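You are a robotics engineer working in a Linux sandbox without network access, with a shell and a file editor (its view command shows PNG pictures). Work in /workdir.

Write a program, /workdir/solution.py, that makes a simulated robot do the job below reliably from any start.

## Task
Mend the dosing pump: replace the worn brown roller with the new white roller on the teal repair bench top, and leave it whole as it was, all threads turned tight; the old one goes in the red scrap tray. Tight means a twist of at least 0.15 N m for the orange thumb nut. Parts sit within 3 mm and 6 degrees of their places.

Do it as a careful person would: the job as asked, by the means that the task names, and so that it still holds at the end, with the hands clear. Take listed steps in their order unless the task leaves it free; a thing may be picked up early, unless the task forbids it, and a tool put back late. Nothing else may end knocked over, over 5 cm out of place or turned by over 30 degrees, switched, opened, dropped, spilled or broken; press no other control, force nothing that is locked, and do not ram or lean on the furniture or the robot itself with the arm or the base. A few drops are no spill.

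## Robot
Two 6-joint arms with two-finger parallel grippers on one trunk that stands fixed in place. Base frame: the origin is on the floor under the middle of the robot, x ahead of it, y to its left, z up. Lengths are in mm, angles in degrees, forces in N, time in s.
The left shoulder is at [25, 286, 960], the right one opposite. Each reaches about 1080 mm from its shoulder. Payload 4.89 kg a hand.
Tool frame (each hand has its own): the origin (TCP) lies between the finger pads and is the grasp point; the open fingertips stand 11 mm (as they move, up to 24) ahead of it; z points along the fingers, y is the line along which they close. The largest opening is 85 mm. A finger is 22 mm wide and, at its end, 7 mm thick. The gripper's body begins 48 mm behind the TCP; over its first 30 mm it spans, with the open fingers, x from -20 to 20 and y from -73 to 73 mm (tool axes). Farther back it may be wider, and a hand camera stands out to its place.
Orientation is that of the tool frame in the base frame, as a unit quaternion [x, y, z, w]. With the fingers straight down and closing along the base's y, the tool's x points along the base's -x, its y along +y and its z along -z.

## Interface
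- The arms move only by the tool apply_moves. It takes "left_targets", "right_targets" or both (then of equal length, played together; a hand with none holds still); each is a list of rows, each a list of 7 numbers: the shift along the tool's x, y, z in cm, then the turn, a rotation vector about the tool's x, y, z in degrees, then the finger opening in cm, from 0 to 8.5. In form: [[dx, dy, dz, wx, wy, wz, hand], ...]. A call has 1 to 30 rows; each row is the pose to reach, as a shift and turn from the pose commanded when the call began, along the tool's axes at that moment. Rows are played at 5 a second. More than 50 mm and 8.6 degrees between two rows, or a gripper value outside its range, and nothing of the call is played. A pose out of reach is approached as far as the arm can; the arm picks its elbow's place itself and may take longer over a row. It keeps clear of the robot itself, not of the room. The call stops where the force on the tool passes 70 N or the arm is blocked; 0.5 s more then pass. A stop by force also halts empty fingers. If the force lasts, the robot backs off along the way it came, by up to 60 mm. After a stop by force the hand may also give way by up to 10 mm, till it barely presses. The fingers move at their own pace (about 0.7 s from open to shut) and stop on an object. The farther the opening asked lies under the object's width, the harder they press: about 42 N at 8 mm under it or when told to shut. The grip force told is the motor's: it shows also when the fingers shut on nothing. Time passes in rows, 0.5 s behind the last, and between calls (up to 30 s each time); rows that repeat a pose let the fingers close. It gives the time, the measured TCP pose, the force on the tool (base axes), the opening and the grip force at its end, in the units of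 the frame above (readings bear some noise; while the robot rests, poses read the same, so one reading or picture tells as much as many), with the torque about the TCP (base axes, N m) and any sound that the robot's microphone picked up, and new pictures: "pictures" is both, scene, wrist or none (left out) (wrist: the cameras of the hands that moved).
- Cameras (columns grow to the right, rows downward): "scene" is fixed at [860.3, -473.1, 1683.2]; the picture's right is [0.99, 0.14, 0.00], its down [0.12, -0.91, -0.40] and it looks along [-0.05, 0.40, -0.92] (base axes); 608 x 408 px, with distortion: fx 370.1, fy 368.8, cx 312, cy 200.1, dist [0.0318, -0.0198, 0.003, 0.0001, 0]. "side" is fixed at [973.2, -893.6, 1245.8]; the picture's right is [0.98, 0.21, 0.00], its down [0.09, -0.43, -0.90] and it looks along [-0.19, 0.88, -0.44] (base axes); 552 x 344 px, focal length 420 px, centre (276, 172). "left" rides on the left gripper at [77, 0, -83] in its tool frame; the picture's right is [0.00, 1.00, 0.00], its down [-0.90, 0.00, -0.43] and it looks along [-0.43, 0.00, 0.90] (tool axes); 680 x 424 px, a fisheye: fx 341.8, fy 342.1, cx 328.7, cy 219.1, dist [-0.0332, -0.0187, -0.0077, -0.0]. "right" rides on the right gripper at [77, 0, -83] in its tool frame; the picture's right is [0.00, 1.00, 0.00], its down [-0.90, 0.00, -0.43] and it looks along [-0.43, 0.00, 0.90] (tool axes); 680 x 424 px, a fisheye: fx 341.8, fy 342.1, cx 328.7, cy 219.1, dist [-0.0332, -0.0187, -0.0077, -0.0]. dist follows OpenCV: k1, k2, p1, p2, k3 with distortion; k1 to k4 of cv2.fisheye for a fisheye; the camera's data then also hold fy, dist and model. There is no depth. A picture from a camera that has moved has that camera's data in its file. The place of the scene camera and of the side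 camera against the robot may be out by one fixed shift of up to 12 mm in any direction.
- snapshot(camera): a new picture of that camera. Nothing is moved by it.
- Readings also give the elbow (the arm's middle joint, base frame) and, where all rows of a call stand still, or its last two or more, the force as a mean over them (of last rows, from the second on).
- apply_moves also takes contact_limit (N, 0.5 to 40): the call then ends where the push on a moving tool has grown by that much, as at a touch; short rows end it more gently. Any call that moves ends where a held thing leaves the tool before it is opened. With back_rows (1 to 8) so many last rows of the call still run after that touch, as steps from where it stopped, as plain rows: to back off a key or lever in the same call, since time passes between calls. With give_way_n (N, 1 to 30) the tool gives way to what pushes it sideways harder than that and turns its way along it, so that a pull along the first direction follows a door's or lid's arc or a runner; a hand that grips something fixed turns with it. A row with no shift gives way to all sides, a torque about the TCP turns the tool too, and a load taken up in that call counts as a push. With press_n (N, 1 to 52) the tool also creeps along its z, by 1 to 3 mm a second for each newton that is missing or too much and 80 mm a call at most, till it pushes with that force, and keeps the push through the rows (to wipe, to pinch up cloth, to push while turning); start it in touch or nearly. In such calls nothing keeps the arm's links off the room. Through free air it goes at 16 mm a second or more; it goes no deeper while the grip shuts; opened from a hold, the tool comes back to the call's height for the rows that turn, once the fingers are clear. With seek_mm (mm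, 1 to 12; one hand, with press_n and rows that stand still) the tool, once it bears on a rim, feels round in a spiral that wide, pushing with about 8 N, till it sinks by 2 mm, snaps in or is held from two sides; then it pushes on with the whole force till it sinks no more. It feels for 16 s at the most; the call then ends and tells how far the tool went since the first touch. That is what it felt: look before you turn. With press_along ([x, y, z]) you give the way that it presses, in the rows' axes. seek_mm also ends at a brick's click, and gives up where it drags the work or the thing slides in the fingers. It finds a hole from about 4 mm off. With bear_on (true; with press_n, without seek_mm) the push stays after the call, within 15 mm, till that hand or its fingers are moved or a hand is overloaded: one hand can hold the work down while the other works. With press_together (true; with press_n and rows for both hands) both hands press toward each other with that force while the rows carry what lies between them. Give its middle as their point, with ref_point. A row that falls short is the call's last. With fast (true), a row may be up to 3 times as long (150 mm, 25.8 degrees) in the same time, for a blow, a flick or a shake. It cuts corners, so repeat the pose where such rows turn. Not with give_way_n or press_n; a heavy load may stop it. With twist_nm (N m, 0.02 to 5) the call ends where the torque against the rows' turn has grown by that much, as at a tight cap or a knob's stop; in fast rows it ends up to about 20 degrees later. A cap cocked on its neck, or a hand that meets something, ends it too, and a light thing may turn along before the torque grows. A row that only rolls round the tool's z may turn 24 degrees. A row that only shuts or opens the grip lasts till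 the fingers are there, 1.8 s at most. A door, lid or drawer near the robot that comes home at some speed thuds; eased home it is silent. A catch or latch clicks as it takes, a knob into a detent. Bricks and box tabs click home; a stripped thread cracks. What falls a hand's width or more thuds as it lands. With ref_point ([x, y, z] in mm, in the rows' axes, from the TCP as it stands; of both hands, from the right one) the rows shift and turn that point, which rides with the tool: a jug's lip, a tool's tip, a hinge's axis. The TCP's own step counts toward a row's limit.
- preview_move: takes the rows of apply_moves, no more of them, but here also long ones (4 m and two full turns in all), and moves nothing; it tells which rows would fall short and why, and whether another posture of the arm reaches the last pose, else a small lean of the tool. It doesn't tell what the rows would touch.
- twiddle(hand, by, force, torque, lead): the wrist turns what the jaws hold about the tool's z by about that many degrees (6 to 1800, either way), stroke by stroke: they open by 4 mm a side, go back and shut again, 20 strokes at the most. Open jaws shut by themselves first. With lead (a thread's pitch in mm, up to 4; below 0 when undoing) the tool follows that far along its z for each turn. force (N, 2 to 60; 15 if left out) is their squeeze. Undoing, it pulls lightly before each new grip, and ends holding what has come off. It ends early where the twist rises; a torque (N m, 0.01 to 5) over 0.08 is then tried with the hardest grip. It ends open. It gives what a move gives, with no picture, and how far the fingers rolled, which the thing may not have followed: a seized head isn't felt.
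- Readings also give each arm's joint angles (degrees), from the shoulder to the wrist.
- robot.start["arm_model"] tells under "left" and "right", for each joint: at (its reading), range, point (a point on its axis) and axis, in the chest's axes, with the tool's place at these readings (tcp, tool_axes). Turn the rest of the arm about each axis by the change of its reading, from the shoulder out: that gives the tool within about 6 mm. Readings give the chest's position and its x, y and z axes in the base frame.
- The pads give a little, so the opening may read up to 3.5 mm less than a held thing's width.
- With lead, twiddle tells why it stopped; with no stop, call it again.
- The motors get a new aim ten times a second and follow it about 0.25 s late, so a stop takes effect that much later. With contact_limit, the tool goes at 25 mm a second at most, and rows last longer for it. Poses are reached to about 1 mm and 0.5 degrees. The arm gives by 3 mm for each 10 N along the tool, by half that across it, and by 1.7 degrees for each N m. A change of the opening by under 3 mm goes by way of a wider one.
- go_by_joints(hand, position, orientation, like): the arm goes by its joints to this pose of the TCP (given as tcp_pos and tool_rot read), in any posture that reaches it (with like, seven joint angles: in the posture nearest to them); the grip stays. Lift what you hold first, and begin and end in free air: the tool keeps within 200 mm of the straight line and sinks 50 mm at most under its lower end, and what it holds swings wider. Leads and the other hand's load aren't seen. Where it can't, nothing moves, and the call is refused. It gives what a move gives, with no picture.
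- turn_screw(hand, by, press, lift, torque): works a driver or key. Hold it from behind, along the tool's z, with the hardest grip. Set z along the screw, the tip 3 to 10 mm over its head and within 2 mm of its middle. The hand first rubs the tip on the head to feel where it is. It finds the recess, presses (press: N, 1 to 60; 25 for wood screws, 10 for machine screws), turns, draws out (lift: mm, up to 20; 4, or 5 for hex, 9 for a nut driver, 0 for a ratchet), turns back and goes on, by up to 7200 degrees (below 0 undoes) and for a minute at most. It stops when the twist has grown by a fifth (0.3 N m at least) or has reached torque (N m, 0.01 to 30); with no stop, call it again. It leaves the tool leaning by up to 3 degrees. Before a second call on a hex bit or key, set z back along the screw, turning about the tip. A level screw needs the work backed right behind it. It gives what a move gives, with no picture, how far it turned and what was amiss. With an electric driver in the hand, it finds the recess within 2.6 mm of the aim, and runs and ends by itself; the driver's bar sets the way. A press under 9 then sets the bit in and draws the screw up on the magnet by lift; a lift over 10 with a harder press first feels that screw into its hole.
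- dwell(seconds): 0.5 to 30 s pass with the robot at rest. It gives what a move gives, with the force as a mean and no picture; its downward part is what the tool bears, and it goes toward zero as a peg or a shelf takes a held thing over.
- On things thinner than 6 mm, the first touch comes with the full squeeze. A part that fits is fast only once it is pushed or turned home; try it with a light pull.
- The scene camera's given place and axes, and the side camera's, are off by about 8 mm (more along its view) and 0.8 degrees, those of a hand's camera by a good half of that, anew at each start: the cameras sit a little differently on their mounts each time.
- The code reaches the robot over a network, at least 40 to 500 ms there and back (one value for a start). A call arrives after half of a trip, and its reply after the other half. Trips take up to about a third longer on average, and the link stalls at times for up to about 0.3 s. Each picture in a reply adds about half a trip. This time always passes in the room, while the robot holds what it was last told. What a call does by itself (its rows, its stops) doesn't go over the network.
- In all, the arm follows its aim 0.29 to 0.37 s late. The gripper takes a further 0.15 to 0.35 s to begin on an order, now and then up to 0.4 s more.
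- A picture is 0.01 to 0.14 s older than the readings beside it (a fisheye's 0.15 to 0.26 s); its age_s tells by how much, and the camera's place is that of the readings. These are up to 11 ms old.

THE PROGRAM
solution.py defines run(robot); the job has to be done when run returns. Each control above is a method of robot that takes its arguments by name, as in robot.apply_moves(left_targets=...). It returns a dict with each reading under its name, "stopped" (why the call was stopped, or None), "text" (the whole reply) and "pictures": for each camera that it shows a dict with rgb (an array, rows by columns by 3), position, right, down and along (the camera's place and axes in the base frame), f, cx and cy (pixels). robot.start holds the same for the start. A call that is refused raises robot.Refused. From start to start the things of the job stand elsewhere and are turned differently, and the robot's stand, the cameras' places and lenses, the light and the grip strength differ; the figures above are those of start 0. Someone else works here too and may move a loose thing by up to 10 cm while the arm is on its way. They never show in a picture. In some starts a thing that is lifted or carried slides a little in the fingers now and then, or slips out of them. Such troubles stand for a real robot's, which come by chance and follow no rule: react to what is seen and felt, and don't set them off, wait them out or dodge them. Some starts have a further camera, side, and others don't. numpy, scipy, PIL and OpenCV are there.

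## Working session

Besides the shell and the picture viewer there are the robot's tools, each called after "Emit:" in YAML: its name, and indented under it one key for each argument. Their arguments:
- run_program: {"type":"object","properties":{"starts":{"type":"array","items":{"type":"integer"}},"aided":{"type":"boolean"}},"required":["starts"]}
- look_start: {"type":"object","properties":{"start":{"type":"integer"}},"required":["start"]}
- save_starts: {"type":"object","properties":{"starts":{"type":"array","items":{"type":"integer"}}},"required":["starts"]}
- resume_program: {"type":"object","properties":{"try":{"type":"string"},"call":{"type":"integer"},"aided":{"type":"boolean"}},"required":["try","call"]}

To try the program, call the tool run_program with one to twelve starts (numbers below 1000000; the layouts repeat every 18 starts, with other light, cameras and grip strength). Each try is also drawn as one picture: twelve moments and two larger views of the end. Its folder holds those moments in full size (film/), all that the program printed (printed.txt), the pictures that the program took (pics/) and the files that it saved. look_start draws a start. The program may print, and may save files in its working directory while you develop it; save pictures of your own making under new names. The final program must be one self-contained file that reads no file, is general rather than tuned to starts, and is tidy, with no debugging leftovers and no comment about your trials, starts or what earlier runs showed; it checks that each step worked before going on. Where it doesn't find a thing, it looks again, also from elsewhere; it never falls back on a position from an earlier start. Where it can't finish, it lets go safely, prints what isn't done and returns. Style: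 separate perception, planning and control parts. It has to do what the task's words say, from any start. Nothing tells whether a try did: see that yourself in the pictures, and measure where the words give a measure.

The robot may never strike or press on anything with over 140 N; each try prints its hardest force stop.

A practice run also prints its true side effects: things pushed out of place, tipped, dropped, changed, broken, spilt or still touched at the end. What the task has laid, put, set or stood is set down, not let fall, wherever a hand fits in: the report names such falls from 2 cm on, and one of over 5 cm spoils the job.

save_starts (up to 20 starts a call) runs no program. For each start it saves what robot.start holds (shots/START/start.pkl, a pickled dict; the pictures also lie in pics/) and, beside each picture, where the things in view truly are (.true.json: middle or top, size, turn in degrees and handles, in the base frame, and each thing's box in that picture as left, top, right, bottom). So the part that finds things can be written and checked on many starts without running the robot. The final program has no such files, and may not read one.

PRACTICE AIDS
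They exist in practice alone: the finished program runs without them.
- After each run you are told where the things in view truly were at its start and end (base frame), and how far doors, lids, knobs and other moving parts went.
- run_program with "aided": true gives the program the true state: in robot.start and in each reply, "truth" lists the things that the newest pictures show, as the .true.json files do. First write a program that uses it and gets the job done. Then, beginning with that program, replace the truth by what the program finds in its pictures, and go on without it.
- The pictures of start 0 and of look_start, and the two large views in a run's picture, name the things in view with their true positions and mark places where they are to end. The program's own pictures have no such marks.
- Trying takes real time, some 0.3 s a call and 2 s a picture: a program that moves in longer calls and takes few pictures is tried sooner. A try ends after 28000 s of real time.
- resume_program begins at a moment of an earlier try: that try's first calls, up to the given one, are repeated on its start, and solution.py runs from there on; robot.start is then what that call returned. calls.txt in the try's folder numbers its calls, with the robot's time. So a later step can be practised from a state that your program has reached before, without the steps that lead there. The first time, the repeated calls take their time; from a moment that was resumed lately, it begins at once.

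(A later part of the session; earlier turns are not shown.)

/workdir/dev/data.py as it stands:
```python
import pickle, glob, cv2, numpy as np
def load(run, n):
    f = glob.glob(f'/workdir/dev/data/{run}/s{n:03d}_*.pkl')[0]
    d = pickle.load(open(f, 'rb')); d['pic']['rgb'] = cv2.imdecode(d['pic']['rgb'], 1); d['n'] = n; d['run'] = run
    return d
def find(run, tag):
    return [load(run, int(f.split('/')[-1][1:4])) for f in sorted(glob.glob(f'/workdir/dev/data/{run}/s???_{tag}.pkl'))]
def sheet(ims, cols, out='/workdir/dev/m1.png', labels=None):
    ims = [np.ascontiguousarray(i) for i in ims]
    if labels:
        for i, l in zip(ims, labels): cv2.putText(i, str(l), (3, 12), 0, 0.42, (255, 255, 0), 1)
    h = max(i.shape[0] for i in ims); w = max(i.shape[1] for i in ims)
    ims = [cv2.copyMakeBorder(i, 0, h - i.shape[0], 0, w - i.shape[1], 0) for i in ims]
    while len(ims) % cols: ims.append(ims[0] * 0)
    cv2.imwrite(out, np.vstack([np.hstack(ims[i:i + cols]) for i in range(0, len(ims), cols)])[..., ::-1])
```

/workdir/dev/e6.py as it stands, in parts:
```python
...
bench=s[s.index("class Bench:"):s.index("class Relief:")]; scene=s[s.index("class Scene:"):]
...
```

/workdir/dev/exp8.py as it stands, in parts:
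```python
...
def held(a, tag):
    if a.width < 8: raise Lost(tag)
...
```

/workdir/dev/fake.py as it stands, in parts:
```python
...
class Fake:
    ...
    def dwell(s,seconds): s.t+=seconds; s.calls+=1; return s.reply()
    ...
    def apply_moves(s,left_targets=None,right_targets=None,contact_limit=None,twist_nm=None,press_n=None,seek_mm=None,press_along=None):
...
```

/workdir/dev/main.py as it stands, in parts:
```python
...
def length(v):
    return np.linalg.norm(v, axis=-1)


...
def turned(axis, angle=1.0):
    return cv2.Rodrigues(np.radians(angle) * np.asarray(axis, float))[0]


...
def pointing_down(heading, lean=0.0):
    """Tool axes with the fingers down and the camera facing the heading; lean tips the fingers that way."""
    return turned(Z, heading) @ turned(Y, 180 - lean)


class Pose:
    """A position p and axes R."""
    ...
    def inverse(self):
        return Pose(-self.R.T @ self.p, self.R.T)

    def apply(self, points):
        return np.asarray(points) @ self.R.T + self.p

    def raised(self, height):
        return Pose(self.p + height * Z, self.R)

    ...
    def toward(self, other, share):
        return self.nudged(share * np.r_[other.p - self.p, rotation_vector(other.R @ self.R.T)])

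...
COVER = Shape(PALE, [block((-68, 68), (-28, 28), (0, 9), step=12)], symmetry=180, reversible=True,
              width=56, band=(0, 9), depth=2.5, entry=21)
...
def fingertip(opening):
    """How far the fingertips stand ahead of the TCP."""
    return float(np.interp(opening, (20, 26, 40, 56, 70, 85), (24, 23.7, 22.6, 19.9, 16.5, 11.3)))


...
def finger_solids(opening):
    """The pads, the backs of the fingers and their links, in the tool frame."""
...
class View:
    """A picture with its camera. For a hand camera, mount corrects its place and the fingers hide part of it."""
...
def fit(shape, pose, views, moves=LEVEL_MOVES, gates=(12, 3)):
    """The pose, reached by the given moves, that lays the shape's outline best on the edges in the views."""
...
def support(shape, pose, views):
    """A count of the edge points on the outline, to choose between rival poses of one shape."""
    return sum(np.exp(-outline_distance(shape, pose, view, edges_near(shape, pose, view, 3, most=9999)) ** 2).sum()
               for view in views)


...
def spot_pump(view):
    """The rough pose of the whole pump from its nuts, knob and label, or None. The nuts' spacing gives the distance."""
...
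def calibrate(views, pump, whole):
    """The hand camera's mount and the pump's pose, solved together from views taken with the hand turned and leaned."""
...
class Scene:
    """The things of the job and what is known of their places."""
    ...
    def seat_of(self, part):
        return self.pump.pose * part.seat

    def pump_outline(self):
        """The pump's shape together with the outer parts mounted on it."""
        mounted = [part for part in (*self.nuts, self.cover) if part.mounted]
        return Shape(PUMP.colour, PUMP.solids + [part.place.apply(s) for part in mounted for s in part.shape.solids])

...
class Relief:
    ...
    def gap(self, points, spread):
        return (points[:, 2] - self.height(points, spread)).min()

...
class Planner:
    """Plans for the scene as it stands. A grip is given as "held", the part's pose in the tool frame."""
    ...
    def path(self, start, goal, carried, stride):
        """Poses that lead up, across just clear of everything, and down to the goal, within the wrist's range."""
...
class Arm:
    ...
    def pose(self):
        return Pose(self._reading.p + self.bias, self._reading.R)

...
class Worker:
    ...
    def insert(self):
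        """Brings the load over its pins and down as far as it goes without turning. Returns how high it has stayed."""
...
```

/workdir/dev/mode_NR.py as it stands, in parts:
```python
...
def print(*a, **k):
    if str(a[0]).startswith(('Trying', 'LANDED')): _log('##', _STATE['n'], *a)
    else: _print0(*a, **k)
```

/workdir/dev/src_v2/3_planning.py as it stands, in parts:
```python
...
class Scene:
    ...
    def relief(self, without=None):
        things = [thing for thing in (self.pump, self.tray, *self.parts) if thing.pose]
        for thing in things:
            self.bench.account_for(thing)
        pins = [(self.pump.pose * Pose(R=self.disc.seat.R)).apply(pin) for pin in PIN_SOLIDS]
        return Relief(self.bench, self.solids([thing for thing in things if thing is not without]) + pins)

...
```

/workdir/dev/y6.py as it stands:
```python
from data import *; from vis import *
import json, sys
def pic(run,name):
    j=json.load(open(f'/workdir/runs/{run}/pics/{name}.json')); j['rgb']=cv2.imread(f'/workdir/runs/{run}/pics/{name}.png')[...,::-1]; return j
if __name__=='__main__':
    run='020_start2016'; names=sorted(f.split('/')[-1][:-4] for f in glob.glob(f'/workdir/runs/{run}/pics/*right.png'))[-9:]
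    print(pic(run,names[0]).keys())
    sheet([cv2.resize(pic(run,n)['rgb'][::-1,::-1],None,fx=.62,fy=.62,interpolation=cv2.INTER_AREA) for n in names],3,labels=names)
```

```bash
cd /workdir/dev; cat > /tmp/s2.py <<'E'
import sys, glob, json, cv2, numpy as np; sys.path.insert(0,'/workdir/dev')
import main as M
def pic(run,name):
    j=json.load(open(f'/workdir/runs/{run}/pics/{name}.json')); j['rgb']=cv2.imread(f'/workdir/runs/{run}/pics/{name}.png')[...,::-1]; return j
run=sys.argv[1]
names=sorted(f.split('/')[-1][:-4] for f in glob.glob(f'/workdir/runs/{run}/pics/*right.png'))[1:]
views=[M.View(pic(run,n)) for n in names[:6]]
for k in (0,1):
    near=M.spot_pump(views[k])
    if near: break
sc=M.Scene(near)
mount,pump,mis=M.calibrate(views[k:k+5],near,sc.pump_outline()); print(mount.round(2),pump.p.round(1),round(pump.yaw,1),mis)
sc=M.Scene(pump)
for n in names[5:]:
    v=M.View(pic(run,n),mount)
    if np.linalg.norm((v.pose.p-pump.p)[:2])>170: continue
    shape,old=sc.pump_outline(),sc.pump.pose
    rivals=[M.fit(shape,old,[v],gates=g) for g in ((4,2.5),(14,6,2.5))]
    new=max(rivals,key=lambda p:M.support(shape,p,[v]))
    print(n,(new.p-pump.p).round(1),round(new.yaw-pump.yaw,1),round(M.support(shape,new,[v])))
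E
python3 /tmp/s2.py 028_start4001
```

```text
[-3.49  2.44 -3.27  0.66  0.39 -0.15] [ 886.6 -150.3  739.6] -44.9 0.2484364033537787
026_right [0.2 0.3 0. ] -0.0 691
030_right [0.1 0.1 0. ] 0.0 681
034_right [0.2 0.4 0. ] -0.0 572
054_right [0.2 0.1 0. ] -0.0 630
108_right [-0.4  0.1  0. ] 0.0 570
153_right [0.1 0.4 0. ] -0.1 339
156_right [0.4 0.  0. ] -0.0 793
169_right [-0.1  0.3  0. ] -0.0 342
173_right [0.3 0.4 0. ] 0.0 596
176_right [0.2 0.2 0. ] 0.1 508
192_right [0.2 0.2 0. ] 0.1 592
197_right [0.1 0.1 0. ] -0.4 285
206_right [-0.4 -0.1  0. ] 0.6 218
212_right [-1.  -0.3  0. ] 0.4 214
228_right [0.1 0.3 0. ] 0.0 459
251_right [0.2 0.3 0. ] -0.0 462
260_right [0.1 0.3 0. ] -0.0 512
263_right [0.3 0.3 0. ] -0.0 340
270_right [-0.1  0.1  0. ] 0.0 333
273_right [0.4 0.2 0. ] 0.0 359
277_right [3.7 3.4 0. ] 0.1 590
280_right [4.2 3.4 0. ] 0.1 611
287_right [3.7 3.4 0. ] 0.1 480
290_right [3.7 3.2 0. ] 0.1 427
296_right [3.8 3.2 0. ] 0.1 341
299_right [4.  3.3 0. ] 0.1 382
303_right [3.8 3.3 0. ] 0.1 681
324_right [4. 3. 0.] 0.3 490
338_right [4.2 3.1 0. ] 0.3 487
405_right [3.8 2.8 0. ] 0.2 514
417_right [3.7 2.9 0. ] 0.3 551
```

```bash
cd /workdir/dev; cat > /tmp/s1.py <<'E'
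import sys; sys.path.insert(0,'/workdir/dev')
from y6 import *
run='028_start4001'; names=[f'{n:03d}_right' for n in (260,263,270,273,277,280)]
sheet([cv2.resize(pic(run,n)['rgb'][::-1,::-1],None,fx=.8,fy=.8,interpolation=cv2.INTER_AREA) for n in names],2,labels=names)
for n in names: 
    p=pic(run,n); print(n,p['position'],np.round(p['along'],2), {k:v for k,v in p.items() if k in('t','age_s')})
print(p.keys())
E
python3 /tmp/s1.py; sed -n 220,240p /workdir/runs/028_start4001/calls.txt
```

```text
260_right [831.0, -203.5, 938.3] [ 0.31  0.3  -0.9 ] {'age_s': 0.228}
263_right [739.7, -186.6, 872.7] [ 0.31 -0.3  -0.9 ] {'age_s': 0.244}
270_right [740.4, -187.6, 843.9] [ 0.31 -0.3  -0.9 ] {'age_s': 0.247}
273_right [740.5, -187.6, 870.6] [ 0.31 -0.3  -0.9 ] {'age_s': 0.24}
277_right [800.0, -237.6, 942.1] [ 0.3   0.31 -0.9 ] {'age_s': 0.219}
280_right [787.6, -144.1, 942.3] [ 0.37 -0.21 -0.9 ] {'age_s': 0.234}
dict_keys(['position', 'right', 'down', 'along', 'f', 'cx', 'cy', 'fy', 'dist', 'model', 'age_s', 'rgb'])
220 440.6 s dwell
221 440.7 s snapshot
222 445.6 s apply_moves
223 446.7 s dwell
224 446.8 s snapshot
225 448.5 s apply_moves
226 449.9 s apply_moves
227 451.1 s apply_moves
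228 453.3 s apply_moves
229 454.4 s dwell
230 454.5 s snapshot
231 456.9 s apply_moves
232 457.9 s dwell
233 458.0 s snapshot
234 461.1 s apply_moves
235 468.2 s apply_moves
236 469.3 s dwell
237 469.4 s snapshot
238 473.2 s apply_moves
239 474.3 s dwell
240 474.4 s snapshot
```

View /workdir/dev/m1.png

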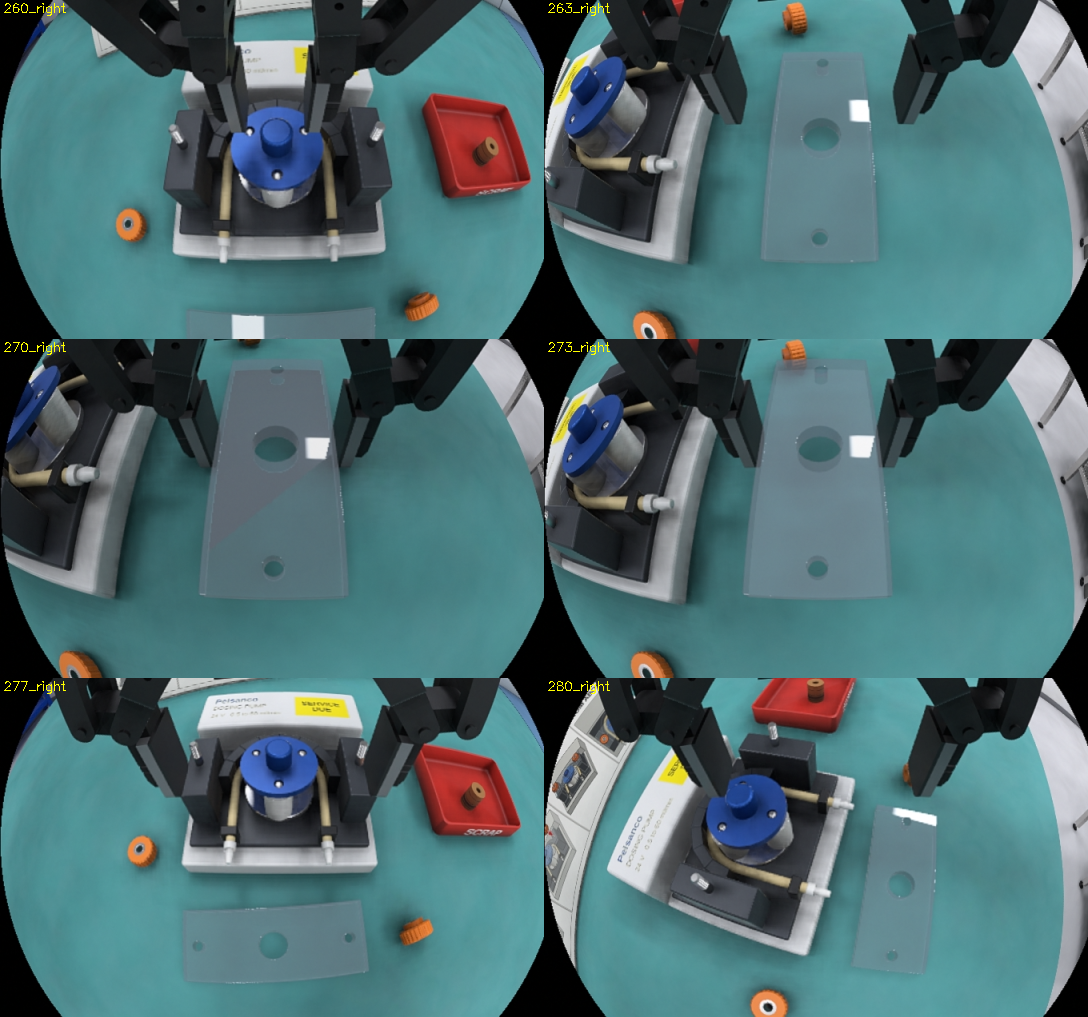

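```bash
cd /workdir/dev; cat src/3_planning.py
```

```text
# ======================================================================================================================
# Planning: what the arm reaches, and grips, places and paths that keep the hand clear
# ======================================================================================================================

LEANS = (0, 22, 12, 30, -15, -30, -45, -60)
LOWEST_LEAN, HIGHEST_LEAN = -66, 31
WRIST_RANGE = 168
CARRY_HEIGHT, TRAVEL_MARGIN = 36, 12
DRAG_OPENING = 40
# Where each part waits if there is room, in the pump's frame.
PARKING = {'left thumb nut': (-130, -40, 0), 'right thumb nut': (105, -110, 0),
           'cover': (0, -140, 0), 'rotor disc': (-125, -125, 0)}
SPARE_PARKING = (-140, 20, 0)
# Views for calibration: heading against the way out from the shoulder, lean, and shift outward and to the left.
CALIBRATION_VIEWS = ((0, 22, 0, 0), (0, 0, -45, 0), (90, 0, 0, 30), (90, -30, -15, 0),
                     (-90, -30, -15, 0), (-90, 0, 0, -30), (-160, 0, -40, 0))


class Kinematics:
    """The arm in closed form: a pan joint, two links in one plane and a wrist of three joints."""

    def __init__(self, start, side):
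        chest = Pose(start['chest position'], np.array(start['chest axes']).T)
        model = start['arm_model'][side]
        point, axis, tcp = chest.apply(model['point']), np.array(model['axis']) @ chest.R.T, chest.apply(model['tcp'])
        self.shoulder = point[0]
        self.span = sum(length(np.cross(point[b] - point[a], axis[1])) for a, b in ((1, 3), (3, 4)))
        self.offset = (point[5] - point[0]) @ axis[1]
        self.wrist_link, self.hand_link = (abs((tcp - point[5]) @ axis[joint]) for joint in (5, 6))

    def outward(self, point):
        return bearing(point - self.shoulder)

    def _wrist(self, p, fingers):
        """The first wrist joint in the arm's plane, and the way from it to the tool's axis."""
        centre = p - self.hand_link * fingers
        pan = self.outward(centre) - np.degrees(np.arcsin(self.offset / max(length((centre - self.shoulder)[:2]), 200)))
        normal = turned(Z, pan) @ Y
        link = unit(np.cross(fingers, normal))
        return centre - self.offset * normal - self.wrist_link * link, link

    def roll(self, tool):
        """The angle of the last joint."""
        return bearing(self._wrist(tool.p, tool.axis)[1] @ tool.R * (-1, 1, 1))

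    def with_roll(self, p, fingers, roll):
        link = self._wrist(p, fingers)[1]
        return Pose(p, np.array([-link, np.cross(link, fingers), fingers]).T @ turned(Z, roll))

    def reaches(self, tool, level):
        wrist = self._wrist(tool.p, tool.axis)[0]
        return (300 < length(wrist - self.shoulder) < self.span - 7 and wrist[2] > level + 135
                and abs(self.roll(tool)) <= WRIST_RANGE + 3)


class Relief:
    """The height of whatever stands on the bench, millimetre by millimetre, without the part that is to be taken."""

    def __init__(self, scene, without=None):
        bench = scene.bench
        self.level, self.corner = bench.level, bench.corner
        things = [thing for thing in (scene.pump, scene.tray, *scene.parts) if thing.pose]
        for thing in things:
            bench.account_for(thing)
        solids = scene.solids([thing for thing in things if thing is not without])
        solids += [scene.pump.pose.spun(scene.disc.seat.yaw).apply(pin) for pin in PIN_SOLIDS]
        known = np.zeros((bench.SIZE, bench.SIZE), np.float32)
        for solid in sorted(solids, key=lambda solid: solid[:, 2].max()):
            cv2.fillConvexPoly(known, bench.footprint(solid), float(solid[:, 2].max()))
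        self._maps = {0: np.maximum(known, bench.strange_heights())}

    def _cells(self, points):
        return tuple(np.clip(np.round(points[:, :2] - self.corner), 0, Bench.SIZE - 1).astype(int).T[::-1])

    def height(self, points, spread):
        """The greatest height within the spread of each point."""
        if spread not in self._maps:
            disc = cv2.getStructuringElement(cv2.MORPH_ELLIPSE, (2 * spread + 1,) * 2)
            self._maps[spread] = cv2.dilate(self._maps[0], disc)
        return self._maps[spread][self._cells(points)]

    @cached_property
    def _clearances(self):
        return cv2.distanceTransform(np.uint8(self._maps[0] < self.level + 1), cv2.DIST_L2, 5)

    def clearance(self, points):
        """How far the bench is bare around each point."""
        return self._clearances[self._cells(points)]

    def gap(self, points, spread):
        return (points[:, 2] - self.height(points, spread)).min()

    def has_room(self, tool, openings):
        """Whether the hand fits at that pose, and so anywhere straight above it, at each of the openings."""
        return (all(self.gap(tool.apply(np.vstack(finger_solids(round(opening)))), 1) >= 1 for opening in openings)
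                and self.gap(tool.apply(HAND_BODY), 8) >= 6)

    def rise_to_travel(self, tool, carried):
        """How far the hand, with the solids that it carries, has to rise from that pose to move about freely."""
        points = tool.apply(np.vstack([HAND_BODY, *carried]))
        return max(0, TRAVEL_MARGIN - self.gap(points, 12), self.level + CARRY_HEIGHT - points[:, 2].min())


class Planner:
    """Plans for the scene as it stands. A grip is given as "held", the part's pose in the tool frame."""

    def __init__(self, kinematics, scene, without=None):
        self.kinematics, self.relief = kinematics, Relief(scene, without)
        self.pump, self.tray = scene.pump.pose, scene.tray.pose

    def headings(self, favourite=None, step=15):
        favourite = self.pump.yaw + 90 if favourite is None else favourite
        return [favourite + turn for turn in sorted(range(step - 180, 181, step), key=abs)]

    def can_work_at(self, tool, openings, rise=30):
        return (all(self.kinematics.reaches(tool.raised(height), self.relief.level) for height in (0, rise))
                and self.relief.has_room(tool, openings))

    def path(self, start, goal, carried, stride):
        """Poses that lead up, across just clear of everything, and down to the goal, within the wrist's range."""
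        roll, shift, tip = self.kinematics.roll(start), goal.p - start.p, goal.axis - start.axis
        turn = self.kinematics.roll(goal) - roll
        steps = max(length(shift[:2]) / stride, (abs(turn) + angle_between(start.axis, goal.axis)) / 7)
        if steps < 0.3:
            return [goal]
        poses = [self.kinematics.with_roll(start.p + share * shift, unit(start.axis + share * tip), roll + share * turn)
                 for share in np.linspace(0, 1, 2 + int(steps))]
        rises = ndimage.maximum_filter1d([self.relief.rise_to_travel(pose, carried) for pose in poses], 3)
        return [pose.raised(rise) for pose, rise in zip(poses, rises)] + [goal]

    def viewpoints(self, point, distance):
        """Up to two poses from which the camera sees the point from clearly different sides."""
        found = []
        for lean, heading in itertools.product((0, 20, 30), self.headings()):
            R = pointing_down(heading, lean)
            tool = Pose(point - distance * R[:, 2], R)
            tool = tool.raised(self.relief.rise_to_travel(tool, finger_solids(FULL_OPENING)))
            sight = unit(point - tool.apply(HAND_CAMERA))
            if (tool.p[2] < point[2] + distance + 70 and self.kinematics.reaches(tool, self.relief.level)
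                    and all(angle_between(sight, other) > 28 for _, other in found)):
                found.append((tool, sight))
            if len(found) == 2:
                break
        return [tool for tool, _ in found]

    def calibration_poses(self):
        """Poses over the pump with the hand turned and leaned in many ways."""
        top, outward = self.pump.p + (NUT_SEAT + NUT_TOP) * Z, self.kinematics.outward(self.pump.p)
        tools = [Pose(top + turned(Z, outward) @ (out, left, 0), pointing_down(outward + heading, lean)) * Pose(-62 * Z)
                 for heading, lean, out, left in CALIBRATION_VIEWS]
        return [tool for tool in tools if self.kinematics.reaches(tool, self.relief.level)]

    def ring_of_stations(self):
        """Points to look at, in order to see the bench all round the pump."""
        return [self.pump.apply(turned(Z, angle) @ X * radius + 10 * Z)
                for radius in (170, 330) for angle in (-90, -150, -30, 180, 0)]

    def grasp(self, part, next_place):
        """A tool pose and opening to take the part so that next_place(part, held) has an answer, or None."""
        for lean, spare in itertools.product(LEANS, (16, 9)):
            for tool in itertools.islice(self._grips(part, lean, spare), 3 if part.pose.tilt < 5 else 80):
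                if next_place(part, tool.inverse() * part.pose):
                    return tool, part.shape.width + spare
        return None

    def _grips(self, part, lean, spare):
        """Tool poses at that lean which hold the part well and have room, the most central grips first."""
        shape, pose = part.shape, part.pose
        attitudes, band_middle = self._attitudes(part, lean), pose.apply(np.mean(shape.band) * Z)
        for deeper, aside in itertools.product((0, -2, 3, -3.5, -5, -6), (0, 4, -4, 7, -7, 9, -9, 11, -11)):
            for R in attitudes:
                tool = Pose(band_middle - R @ (aside, 0, fingertip(shape.width) - shape.depth - deeper), R)
                if (self._holds_well(shape, tool.inverse() * pose)
                        and self.can_work_at(tool, (shape.width + spare, shape.width), shape.entry + 10)):
                    yield tool
                    if not 5 <= pose.tilt <= 175:
                        break

    def pinch(self, part):
        """A tool pose and opening for any grip at all on the top of a part that is hemmed in, or None."""
        points = part.pose.apply(part.shape.points)
        for depth, spare in itertools.product((12, 9, 6), (9, 5)):
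            level = points[:, 2].max() - depth
            top = points[points[:, 2] > level]
            middle = np.r_[top.mean(0)[:2], level]
            spans = {heading: (top - middle) @ pointing_down(heading)[:, 1] for heading in self.headings()}
            narrowest_first = sorted(spans, key=lambda heading: np.ptp(spans[heading]) // 3)
            for lean, aside, heading in itertools.product(LEANS[:6], (0, 5, -5, 10, -10, 14, -14), narrowest_first):
                R, width = pointing_down(heading, lean), np.ptp(spans[heading])
                tool = Pose(middle - R @ (aside, width / 2 - spans[heading].max(), fingertip(width)), R)
                if width + spare < FULL_OPENING and self.can_work_at(tool, (width + spare, width)):
                    return tool, width + spare
        return None

    def drag(self, part):
        """A tool pose with the fingertips on the cover, and a shift that takes it out into the open; or None."""
        points = part.pose.apply(part.shape.points)
        if part.shape is not COVER or part.pose.tilt > 35 or points[:, 2].min() > self.relief.level + 6:
            return None
        shifts = sorted(block((-60, 60), (-60, 60), (0, 0), step=8), key=length)
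        shift = max(shifts, key=lambda shift: min(self.relief.clearance(points + shift).min(), 25))
        top = part.pose.apply(2 * part.shape.middle) + fingertip(DRAG_OPENING) * Z
        for heading in (part.pose.yaw + 90, part.pose.yaw - 90):
            tools = [Pose(point, pointing_down(heading)) for point in (top, top + shift)]
            if all(self.can_work_at(tool, [DRAG_OPENING]) for tool in tools):
                return tools[0], shift
        return None

    def _attitudes(self, part, lean):
        """Tool axes whose fingers close across the part."""
        shape, pose = part.shape, part.pose
        if shape is COVER:
            across = [pose.R[:, 1], -pose.R[:, 1]]
        elif 5 <= pose.tilt <= 175:
            across = [side * unit(np.cross(pose.axis, Z)) for side in (1, -1)]
        else:
            hole_in_view = [pose.yaw + angle + 180 for angle in PIN_ANGLES] if shape is DISC else []
            return [pointing_down(heading, lean) for heading in hole_in_view + self.headings()]
        attitudes = [pointing_down(bearing(line) - 90, lean) for line in across]
        return sorted((swing(R[:, 1], line) @ R for R, line in zip(attitudes, across)),
                      key=lambda R: abs(self.kinematics.roll(Pose(pose.p, R))))

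    @staticmethod
    def _holds_well(shape, held):
        """Whether enough of the part's band lies between the pads."""
        x, _, z = held.apply(np.outer(np.linspace(*shape.band, 20), Z)).T
        share = np.mean((np.abs(x) < PAD_HALF_WIDTH - 0.5) & (z < fingertip(shape.width) - 0.5))
        return share * np.ptp(shape.band) >= min(0.6 * np.ptp(shape.band), 9)

    def on_seat(self, part, held, slack=0):
        """The tool pose that has the held part on its seat, or None. The fingers may lack slack mm of headroom."""
        shape, seat = part.shape, self.pump * part.seat
        if shape is NUT and (angle_between(held.axis, -Z) > 2.5 or length(held.apply(NUT_TOP * Z)[:2]) > 1.5):
            return None
        tools = [seat.spun(spin) * held.inverse() for spin in range(0, 360, shape.symmetry or 10)]
        if shape is NUT:
            # This leaves the wrist a full stroke for starting the thread.
            tools.sort(key=lambda tool: abs(self.kinematics.roll(tool) + WRIST_RANGE - 5))
        elif not shape.symmetry:
            tools.sort(key=lambda tool: angle_between(np.cross(tool.R[:, 1], Z), (self.pump.p - seat.p) * (1, 1, 0)))
        openings = (shape.width + 8, shape.width)
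        return next((tool for tool in tools if tool.axis[2] < -0.85
                     and self.can_work_at(tool.raised(slack), openings, shape.entry + 15 - slack)), None)

    def on_bench(self, part, held, tilt=0):
        """A tool pose that sets the held part down on bare bench at that tilt (None: at any), or None."""
        shape, level, wish = part.shape, self.relief.level, self.pump.apply(PARKING.get(part.name, SPARE_PARKING))
        around = block((-200, 200), (-200, 200), (0, 0), step=15)
        spots = wish + around[np.argsort(length(around))]
        spots = spots[self.relief.clearance(spots) > 44][:200]
        headings = self.headings(self.pump.yaw, 90) if shape is COVER else self.headings(step=30)
        for lean in self._leans(shape, held, tilt):
            attitudes = [pointing_down(heading, lean) for heading in headings]
            choices = list(itertools.product(spots, attitudes))
            if tilt != 0:
                # A part that lies is easiest to right when its top faces the robot.
                outward = turned(Z, self.kinematics.outward(wish)) @ X
                choices.sort(key=lambda choice: round(choice[1] @ held.axis @ outward, 1))
            for spot, R in choices:
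                tool = self._standing(shape, held, R, spot, level)
                if (self.can_work_at(tool, (shape.width + 16, shape.width), 60)
                        and self.relief.clearance((tool * held).apply(shape.points)).min() > 22):
                    return tool
        return None

    def in_tray(self, part, held, tilts=(0, 90, None)):
        """A tool pose that sets the held part down on the tray's floor at one of the tilts, or None."""
        shape, floor = part.shape, self.tray.p[2] + TRAY_FLOOR
        inside = block((-36, 36), (-22, 22), (0, 0), step=12)
        spots = self.tray.apply(inside[np.argsort(length(inside))])
        headings = self.headings(self.kinematics.outward(self.tray.p), step=30)
        leans = [lean for tilt in tilts for lean in self._leans(shape, held, tilt)]
        for lean, spot, heading in itertools.product(leans, spots, headings):
            tool = self._standing(shape, held, pointing_down(heading, lean), spot, floor)
            if self.can_work_at(tool, (shape.width + 12,), 45):
                return tool
        return None

    def _leans(self, shape, held, tilt):
        """The leans of the tool that give the held part that tilt and let it meet the ground before the fingers do."""
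        upright = np.degrees(np.arctan2(-held.axis[0], -held.axis[2]))
        fingers = np.vstack(finger_solids(round(shape.width)))
        period = 180 if shape.reversible else 360
        leans = LEANS if tilt is None else {round(wrapped(upright + side * tilt, period), 1) for side in (1, -1)}
        return [lean for lean in leans if LOWEST_LEAN <= lean <= HIGHEST_LEAN
                and self._standing(shape, held, pointing_down(0, lean), np.zeros(3), 0).apply(fingers)[:, 2].min() >= 1]

    @staticmethod
    def _standing(shape, held, R, spot, level):
        """The tool pose with axes R that has the part's middle over the spot and its lowest point on the level."""
        placed = Pose(R=R) * held
        return Pose([*(spot - placed.apply(shape.middle))[:2], level - placed.apply(shape.points)[:, 2].min()], R)
```

```bash
cd /workdir/dev; cat src/1_shapes.py
```

```text
"""Mends the dosing pump: opens it, swaps the worn roller for the new one, closes it and tightens the nuts.

The right hand does the work and its camera does the measuring. The file has five parts: shapes, perception,
planning, control and the job. Lengths are in mm, angles in degrees, forces in N and torques in N m.
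"""
import itertools
from contextlib import suppress
from dataclasses import dataclass, replace
from functools import cached_property, lru_cache, partial

import cv2
import numpy as np
from scipy import linalg, ndimage
from scipy.spatial.transform import Rotation

# ======================================================================================================================
# Shapes: poses, and the build of the things and of the hand
# ======================================================================================================================

X, Y, Z = np.eye(3)


def length(v):
    return np.linalg.norm(v, axis=-1)


def unit(v):
    return v / np.maximum(length(v), 1e-9)[..., None]


def wrapped(angle, period=360):
    return (angle + period / 2) % period - period / 2


def bearing(v):
    return np.degrees(np.arctan2(v[1], v[0]))


def angle_between(a, b):
    return np.degrees(np.arccos(np.clip(unit(a) @ unit(b), -1, 1)))


def turned(axis, angle=1.0):
    return cv2.Rodrigues(np.radians(angle) * np.asarray(axis, float))[0]


def rotation_vector(R):
    return Rotation.from_matrix(R).as_rotvec(degrees=True)


def swing(a, b):
    """The shortest rotation that takes direction a to direction b."""
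    return turned(unit(np.cross(a, b)), angle_between(a, b))


def pointing_down(heading, lean=0.0):
    """Tool axes with the fingers down and the camera facing the heading; lean tips the fingers that way."""
    return turned(Z, heading) @ turned(Y, 180 - lean)


class Pose:
    """A position p and axes R."""

    def __init__(self, p=(0, 0, 0), R=np.eye(3)):
        self.p, self.R = np.array(p, float), np.array(R, float)

    def __mul__(self, other):
        return Pose(self.apply(other.p), self.R @ other.R)

    def inverse(self):
        return Pose(-self.R.T @ self.p, self.R.T)

    def apply(self, points):
        return np.asarray(points) @ self.R.T + self.p

    def raised(self, height):
        return Pose(self.p + height * Z, self.R)

    def spun(self, angle):
        return Pose(self.p, self.R @ turned(Z, angle))

    def nudged(self, twist):
        """Shifted by twist[:3] and turned on the spot by the rotation vector twist[3:]."""
        return Pose(self.p + twist[:3], turned(twist[3:]) @ self.R)

    def toward(self, other, share):
        return self.nudged(share * np.r_[other.p - self.p, rotation_vector(other.R @ self.R.T)])

    def turn_to(self, other):
        return length(rotation_vector(self.R.T @ other.R))

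    @property
    def axis(self):
        return self.R[:, 2]

    @property
    def yaw(self):
        return bearing(self.R[:, 0])

    @property
    def tilt(self):
        return angle_between(self.axis, Z)


def cylinder(radius, low, high, at=(0, 0), corners=40):
    around = np.arange(corners) * 2 * np.pi / corners
    rim = np.c_[np.cos(around), np.sin(around)] * radius + at
    return np.vstack([np.c_[rim, np.full(corners, z)] for z in {low, high}])


def block(x, y, z, step=np.inf):
    """A box as its corners or, with a step, as a grid of points."""
    sides = [np.unique(np.linspace(a, b, 2 + int(abs(b - a) / step))) for a, b in (x, y, z)]
    return np.array(list(itertools.product(*sides)))


def rounded_block(x, y, z, radius):
    ball = unit(np.array([d for d in itertools.product((0, 0.5, 1), repeat=3) if max(d) == 1]))
    corners = block(x, y, z)
    outward = np.sign(corners - corners.mean(0))
    return (corners[:, None] + radius * outward[:, None] * (ball - 1)).reshape(-1, 3)


def both_sides(solid, axis=0):
    return [solid, solid * (1 - 2 * np.eye(3)[axis])]


@dataclass(frozen=True)
class Colour:
    hues: tuple = None      # lowest and highest; None for a colour that is told by its difference from the bench
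    saturation: float = 0   # the least
    brightness: float = 0   # the least
    contrast: tuple = None  # the mix of red, green and blue that falls most clearly at its edge

    def resembles(self, other):
        if self.hues and other.hues:
            return self.hues[0] < other.hues[1] and other.hues[0] < self.hues[1]
        return self.hues == other.hues


ORANGE, BROWN = Colour((11, 42), 0.3, 35, (1, 0, -1)), Colour((12, 40), 0.35, 15, (0, 1, -1))
BLUE, RED = Colour((205, 250), 0.33, 25, (0, -1, 1)), Colour((-20, 11), 0.5, 40, (1, -1, 0))
YELLOW, TEAL = Colour((46, 72), 0.45, 90), Colour((146, 200), 0.22, 25)
PALE, NOT_TEAL = Colour(brightness=55, contrast=(1, -0.4, -0.3)), Colour(contrast=(1, -0.5, -0.4))


@dataclass(frozen=True, eq=False)
class Shape:
    """A thing as a union of convex solids, in a frame at the middle of its foot."""
    colour: Colour
    solids: list            # what shows in its outline
    holes: list = ()        # rims of the openings that show from above
    holes_below: list = ()  # and of those that show from below
    faint: list = ()        # solids that show in some light only
    unseen: list = ()       # further solids that take up room
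    symmetry: int = 0       # the turn about z that brings it onto itself; 0 if it is round
    reversible: bool = False
    width: float = 0        # between the fingers
    band: tuple = (0, 0)    # the heights between which the fingers hold it
    depth: float = 0        # how far the fingertips like to pass the middle of that band
    entry: float = 0        # how far above its seat it meets its pins

    @cached_property
    def bulk(self):
        return [*self.solids, *self.faint, *self.unseen]

    @cached_property
    def points(self):
        return np.vstack(self.bulk)

    @cached_property
    def middle(self):
        return (self.points.min(0) + self.points.max(0)) / 2

    @cached_property
    def radius(self):
        return length(self.points - self.middle).max()


# The pump's frame lies on the bench under the rotor, x along the row of studs and y toward the motor housing.
STUD_X, PIN_RADIUS, PIN_ANGLES = 56, 18.9, (-90, 30, 150)
PINS = [turned(Z, angle) @ X * PIN_RADIUS for angle in PIN_ANGLES]
ROLLER_SEAT, DISC_SEAT, COVER_SEAT, NUT_SEAT = 33, 59, 65, 74
NUT_TOP, THREAD_PITCH, THREAD_LENGTH = 14, 1.0, 6.0
LABEL = np.array([38.7, 84.3, 51.4])

NUT = Shape(ORANGE, [cylinder(13, 5.3, NUT_TOP), cylinder(8, 0, 6)],
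            holes=[cylinder(6, 15, 15)], holes_below=[cylinder(3.2, 0, 0)],
            width=26, band=(5.3, NUT_TOP), depth=6, entry=12)
COVER = Shape(PALE, [block((-68, 68), (-28, 28), (0, 9), step=12)], symmetry=180, reversible=True,
              width=56, band=(0, 9), depth=2.5, entry=21)
# Points round the cover's edge, from its middle, each with its way outward.
COVER_RIM = np.array([((x, side * 28, 0), side * Y) for side in (-1, 1) for x in np.linspace(-60, 60, 11)]
                     + [((side * 68, y, 0), side * X) for side in (-1, 1) for y in np.linspace(-21, 21, 5)])
# The clear cover draws what lies behind it by that share toward a grey, given in parts of the bench's colour.
HAZE_SHARE, HAZE_GREY = 0.62, np.array([1.38, 0.89, 0.95])
DISC = Shape(BLUE, [cylinder(27, 5, 6), cylinder(8, 6, 20)], faint=[cylinder(27, 0, 6)],
             holes=[cylinder(2.85, 6, 6, pin[:2], corners=16) for pin in PINS], symmetry=120,
             width=17, band=(7, 19), depth=4.5, entry=6)
ROLLER = Shape(PALE, [cylinder(9.85, 0, 26.2)], holes=[cylinder(3, 26, 26)], holes_below=[cylinder(3, 0, 0)],
               reversible=True, width=19.5, band=(0, 26), depth=3, entry=32)
TRAY = Shape(RED, [rounded_block((-65, 65), (-50, 50), (0, 26), 3)], symmetry=180)
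TRAY_FLOOR = 4
TRAY_BULK = [block((-65, 65), (-50, 50), (0, TRAY_FLOOR)), *both_sides(block((61, 65), (-50, 50), (0, 26))),
             *both_sides(block((-65, 65), (46, 50), (0, 26)), axis=1)]
PUMP_DECK = [block((-68, 68), (-47, 56), (0, 28)), cylinder(28, 0, ROLLER_SEAT)]
TUBE_ENDS = [*both_sides(block((27.5, 35), (-68, 0), (0, 49))), *both_sides(block((26, 37), (-50, -41), (0, 51)))]
TUBE_TRACK = [np.vstack([block((28, 45), (0, 0), (0, 54)) @ turned(Z, angle).T for angle in (first, first + 20)])
              for first in range(0, 180, 20)]
STUDS = both_sides(cylinder(3, 0, 86, (STUD_X, 0), corners=12))
PUMP = Shape(NOT_TEAL,
             [rounded_block((-75.4, 75.4), (-60.5, 112.5), (2.5, 22), 4),
              rounded_block((-75.4, 75.4), (56.3, 112.5), (10, 51), 3.8),
              *both_sides(rounded_block((46, 66), (-28, 28), (20, COVER_SEAT), 1.7))],
             unseen=[*PUMP_DECK, *TUBE_ENDS, *TUBE_TRACK, *STUDS])
PIN_SOLIDS = [cylinder(2.5, 0, COVER_SEAT, pin[:2], corners=12) for pin in PINS]

FULL_OPENING = 85
PAD_HALF_WIDTH, PAD_LENGTH, PAD_THICKNESS = 11, 38, 7
HAND_CAMERA = np.array([77, 0, -83])


def fingertip(opening):
    """How far the fingertips stand ahead of the TCP."""
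    return float(np.interp(opening, (20, 26, 40, 56, 70, 85), (24, 23.7, 22.6, 19.9, 16.5, 11.3)))


@lru_cache(maxsize=None)
def finger_solids(opening):
    """The pads, the backs of the fingers and their links, in the tool frame."""
    tip, face = fingertip(opening), opening / 2
    root, back = tip - PAD_LENGTH, face + PAD_THICKNESS
    pad = block((-PAD_HALF_WIDTH, PAD_HALF_WIDTH), (face, back), (root, tip), step=4.5)
    spine = np.vstack([block((-7, 7), (back, back + 3), (tip - 5, tip - 5), step=5),
                       block((-8, 8), (back, back + 9), (root, root), step=5)])
    links = np.vstack([block((-17, 17), (face + 2, face + 34), (root - 2, root - 2), step=9),
                       block((-20, 20), (12, 73), (-80, -80), step=15)])
    return [side for solid in (pad, spine, links) for side in both_sides(solid, axis=1)]


PALM, CAMERA_BODY = block((-20, 20), (-73, 73), (-48, -48), step=14), block((55, 100), (-22, 22), (-110, -65), step=20)
WRIST = [cylinder(radius, z, z, corners=18) for radius, z in ((48, -80), (50, -130), (58, -185), (60, -240))]
HAND_BODY = np.vstack([PALM, CAMERA_BODY, *WRIST])


@dataclass(eq=False)
class Thing:
    name: str
    shape: Shape
    pose: Pose = None       # None while it is in the hand or its place isn't known
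    seat: Pose = None       # where it belongs, in the pump's frame
    mounted: bool = False   # it sits on its pins and moves with the pump
    rise: float = 0         # how far above its seat it sits there
    last_seen: Pose = None  # where to begin looking when it is lost

    @property
    def place(self):
        return self.seat.raised(self.rise)

    @property
    def middle(self):
        return self.pose.apply(self.shape.middle)

    def lose(self, last_seen):
        self.last_seen, self.pose, self.mounted = last_seen, None, False
```

```bash
cd /workdir/dev; sed -n '/^class Bench/,/^class Scene/p' main.py; sed -n '/^class Scene/,/def track_pump/p' main.py
```

```text
class Bench:
    """The bench top around the pump: its level, and which ground has been seen to be bare."""
    SIZE, CELL = 1300, 4

    def __init__(self, pump):
        self.level = pump.p[2]
        self.corner = pump.p[:2] - self.SIZE / 2
        count = self.SIZE // self.CELL
        self.cells = self.corner + (np.indices((count, count))[::-1].reshape(2, -1).T + 0.5) * self.CELL
        self.bare = np.zeros((count, count), bool)

    def add_view(self, view):
        points = np.c_[self.cells, np.full(len(self.cells), self.level)]
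        steep = unit(points - view.pose.p)[:, 2] < -0.35
        self.bare |= (steep & view.sample(ndimage.binary_erosion(view.mask(TEAL)), points)).reshape(self.bare.shape)

    def footprint(self, solid):
        return cv2.convexHull(np.round(solid[:, :2] - self.corner).astype(np.int32))

    def account_for(self, thing):
        """The ground under a known thing, and the little that it hides, holds nothing else."""
        canvas = np.zeros(self.bare.shape, np.uint8)
        cv2.fillConvexPoly(canvas, self.footprint(thing.pose.apply(thing.shape.points)) // self.CELL, 1)
        self.bare |= ndimage.binary_dilation(canvas, iterations=4)

    def near_bare(self, point):
        return self.bare.ravel()[length(self.cells - point[:2]) < 45].any()

    def strange_heights(self):
        """Ground that never showed bare may hold something that rises steeply from its edge."""
        bare = ndimage.binary_closing(self.bare, iterations=2)
        top = np.full(bare.shape, 120, np.float32)
        if bare.any():
            cv2.fillConvexPoly(top, cv2.convexHull(cv2.findNonZero(bare.astype(np.uint8))), 270)
        heights = np.minimum(2.5 * self.CELL * ndimage.distance_transform_edt(~bare), top).astype(np.float32)
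        return self.level + cv2.resize(heights, (self.SIZE, self.SIZE), interpolation=cv2.INTER_NEAREST)


class Scene:
class Scene:
    """The things of the job and what is known of their places."""

    def __init__(self, pump):
        self.pump, self.bench = Thing('pump', PUMP), Bench(pump)
        self.tray, self.new_roller = Thing('scrap tray', TRAY), Thing('white roller', ROLLER)
        self.nuts = [Thing(f'{name} thumb nut', NUT, seat=Pose((side * STUD_X, 0, NUT_SEAT)), mounted=True)
                     for name, side in (('left', -1), ('right', 1))]
        self.cover = Thing('cover', COVER, seat=Pose(COVER_SEAT * Z), mounted=True)
        self.disc = Thing('rotor disc', DISC, seat=Pose(DISC_SEAT * Z), mounted=True)
        self.rollers = [Thing('roller', ROLLER, seat=Pose(pin + ROLLER_SEAT * Z), mounted=True) for pin in PINS]
        self.worn_roller = None
        self.parts = [*self.nuts, self.cover, self.disc, *self.rollers, self.new_roller]
        self.place_pump(pump)

    # Keeping the books

    def place_pump(self, pose):
        self.pump.pose = pose
        for part in self.parts:
            if part.mounted:
                part.pose = pose * part.place

    def mount(self, part, rise=0.0):
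        part.mounted, part.rise = True, rise
        self.place_pump(self.pump.pose)

    def note_found(self, part, pose):
        """Takes a part's new pose, turned as little as its symmetry allows. On its own pins it counts as mounted."""
        alike = [pose.spun(spin) for spin in range(0, 360, part.shape.symmetry or 360)]
        part.pose = max(alike, key=lambda rival: rival.R[:, 0] @ part.last_seen.R[:, 0])
        if part.seat and pose.tilt < 10:
            x, y, z = pose.p - self.seat_of(part).p
            play = THREAD_LENGTH if part.shape is NUT else 0
            if np.hypot(x, y) < 5 and -3 < z < play + 3:
                self.mount(part, np.clip(z, 0, play))

    def seat_of(self, part):
        return self.pump.pose * part.seat

    def pump_outline(self):
        """The pump's shape together with the outer parts mounted on it."""
        mounted = [part for part in (*self.nuts, self.cover) if part.mounted]
        return Shape(PUMP.colour, PUMP.solids + [part.place.apply(s) for part in mounted for s in part.shape.solids])

    def solids(self, things):
        return [thing.pose.apply(solid) for thing in things if thing.pose
                for solid in (TRAY_BULK if thing is self.tray else thing.shape.bulk)]

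    def over_pump(self, point, margin=0):
        local = self.pump.pose.inverse().apply(point)[:2]
        return ((local > PUMP.points.min(0)[:2] - margin) & (local < PUMP.points.max(0)[:2] + margin)).all()

    def in_tray(self, point):
        return (np.abs(self.tray.pose.inverse().apply(point)[:2]) < (61, 46)).all()

    def plausible(self, point):
        """Whether a part could rest at that point, as against a drawing of one on something upright."""
        height = point[2] - self.bench.level
        if self.over_pump(point, 30):
            return -30 < height < 115
        return -30 < height < 40 and self.bench.near_bare(point)

    # Reading pictures: each reading is True if it has succeeded

    def track_pump(self, view):
```

```bash
cd /workdir/dev; cat > /tmp/s3.py <<'E'
import sys, numpy as np; sys.path.insert(0,'/workdir/dev')
import main as M
from main import *
pump=Pose((886.6,-150.3,739.6),turned(Z,-44.9)); sc=Scene(pump); sc.bench.bare[:]=True
for p in (*sc.nuts,sc.cover): p.pose,p.mounted=None,False
class K:
    def roll(s,t): return 0
    def with_roll(s,p,f,r): return Pose(p,R)
R=pointing_down(pump.yaw)
pl=Planner(K(),sc)
tool0=Pose(pump.apply((0,-140,4.5+fingertip(56)-2.5)),R); held=tool0.inverse()*Pose(pump.apply((0,-140,0)),pump.R)
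start=tool0.raised(26); goal=(sc.seat_of(sc.cover)*held.inverse()).raised(33)
carried=[*finger_solids(56),held.apply(COVER.points)]
path=pl.path(start,goal,carried,22)
rows=[]
for a,b in zip([start,*path],path):
    c=1+int(length(b.p-a.p)/25-1e-6); rows+=[a.toward(b,s) for s in np.linspace(0,1,c+1)[1:]]
print(len(rows))
for r in [start]+rows:
    c=pump.inverse()*r*held; print(c.p.round(1), 'gap', round(pl.relief.gap((r*held).apply(COVER.points),1),1))
E
python3 /tmp/s3.py
```

```text
10
[   0. -140.   26.] gap 26.0
[   0. -140.   36.] gap 36.0
[   0.  -120.    50.7] gap 50.7
[   0. -100.   61.] gap 61.0
[  0.  -80.   71.3] gap 22.3
[  0.  -70.   79.5] gap 28.5
[  0.  -60.   87.7] gap 36.7
[  0. -40.  98.] gap 33.0
[  0.  -20.  108.3] gap 22.3
[  0.    0.  108.3] gap 29.3
[ 0.  0. 98.] gap 19.0
```

```bash
cd /workdir; cp solution.py dev/solution_final_v5.py; cat > solution.py <<'E'
def run(robot):
    s = robot.start
    print('last tightening step: torque', s['right_torque'], 'width', s['right_width'], 'J7', s['right_joint angles'][-1])
    def go(turn, hand):
        r = robot.apply_moves(right_targets=[[0, 0, 0, 0, 0, turn, hand]] * (2 if turn else 1))
        print(turn, hand, 'torque z', r['right_torque'][2], 'J7', r['right_joint angles'][-1], 'width', r['right_width'])
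        return r['right_torque'][2]
    go(0, 3.6)
    idle = robot.dwell(seconds=1)['right_torque'][2]
    print('idle', idle)
    go(0, 0)
    for _ in range(10):
        if go(1, 0) - idle > 0.2:
            break
    go(0, 3.6)
    robot.apply_moves(right_targets=[[0, 0, -z, 0, 0, 0, 3.6] for z in (1, 2, 4, 6)])
E
```

```text
(no output)
```

Emit:
resume_program:
  try: "028_start4001"
  call: 401

```text
start 4001: the program ran to its end; ended at 810 s after 15 calls; force stops 0; side effects: none; picture: runs/029_start4001/film.png
truly, at the start (base frame, mm): white roller middle [680.0, 11.0, 753.0], turned -110.0 degrees; blue rotor disc middle [886.0, -151.0, 809.0], turned -45.0 degrees; clear pump cover middle [886.0, -151.0, 810.0], turned -45.0 degrees; orange thumb nut middle [846.0, -111.0, 822.0], turned -45.0 degrees; orange thumb nut middle [926.0, -190.0, 822.0], turned -45.0 degrees; worn brown roller middle [873.0, -164.0, 786.0], turned -45.0 degrees; scrap top [1056.0, -278.0, 744.0], turned -45.0 degrees
truly, at the end (base frame, mm): white roller middle [680.0, 11.0, 753.0], turned -110.0 degrees; white roller middle [906.0, -156.0, 786.0], turned -45.0 degrees; white roller middle [883.0, -133.0, 786.0], turned -45.0 degrees; blue rotor disc middle [716.0, -142.0, 750.0], turned -45.0 degrees; clear pump cover middle [807.0, -230.0, 744.0], turned -45.0 degrees; orange thumb nut middle [774.0, -94.0, 747.0], turned -18.0 degrees; orange thumb nut middle [896.0, -288.0, 747.0], turned 28.0 degrees; worn brown roller middle [1044.0, -282.0, 757.0], turned 69.0 degrees; scrap top [1056.0, -278.0, 744.0], turned -45.0 degrees; dosing pump middle [904.0, -135.0, 783.0], turned -45.0 degrees; leaflet middle [1066.0, 120.0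, 873.0], turned -33.0 degrees; red scrap tray middle [1056.0, -278.0, 753.0], turned -45.0 degrees
last tightening step: torque [0.0, -0.05, 0.01] width 0.1 J7 175.4
0 3.6 torque z 0.04 J7 175.4 width 36.0
idle 0.03
0 0 torque z 0.0 J7 175.4 width 0.2
1 0 torque z 0.0 J7 175.4 width 0.2
1 0 torque z 0.01 J7 175.1 width 0.2
1 0 torque z -0.03 J7 175.6 width 0.2
1 0 torque z -0.01 J7 175.6 width 0.2
1 0 torque z 0.02 J7 175.3 width 0.2
1 0 torque z 0.0 J7 175.3 width 0.2
1 0 torque z -0.03 J7 175.0 width 0.2
1 0 torque z 0.02 J7 175.0 width 0.2
1 0 torque z -0.03 J7 175.4 width 0.2
1 0 torque z 0.0 J7 175.4 width 0.2
0 3.6 torque z -0.03 J7 175.3 width 36.0
```

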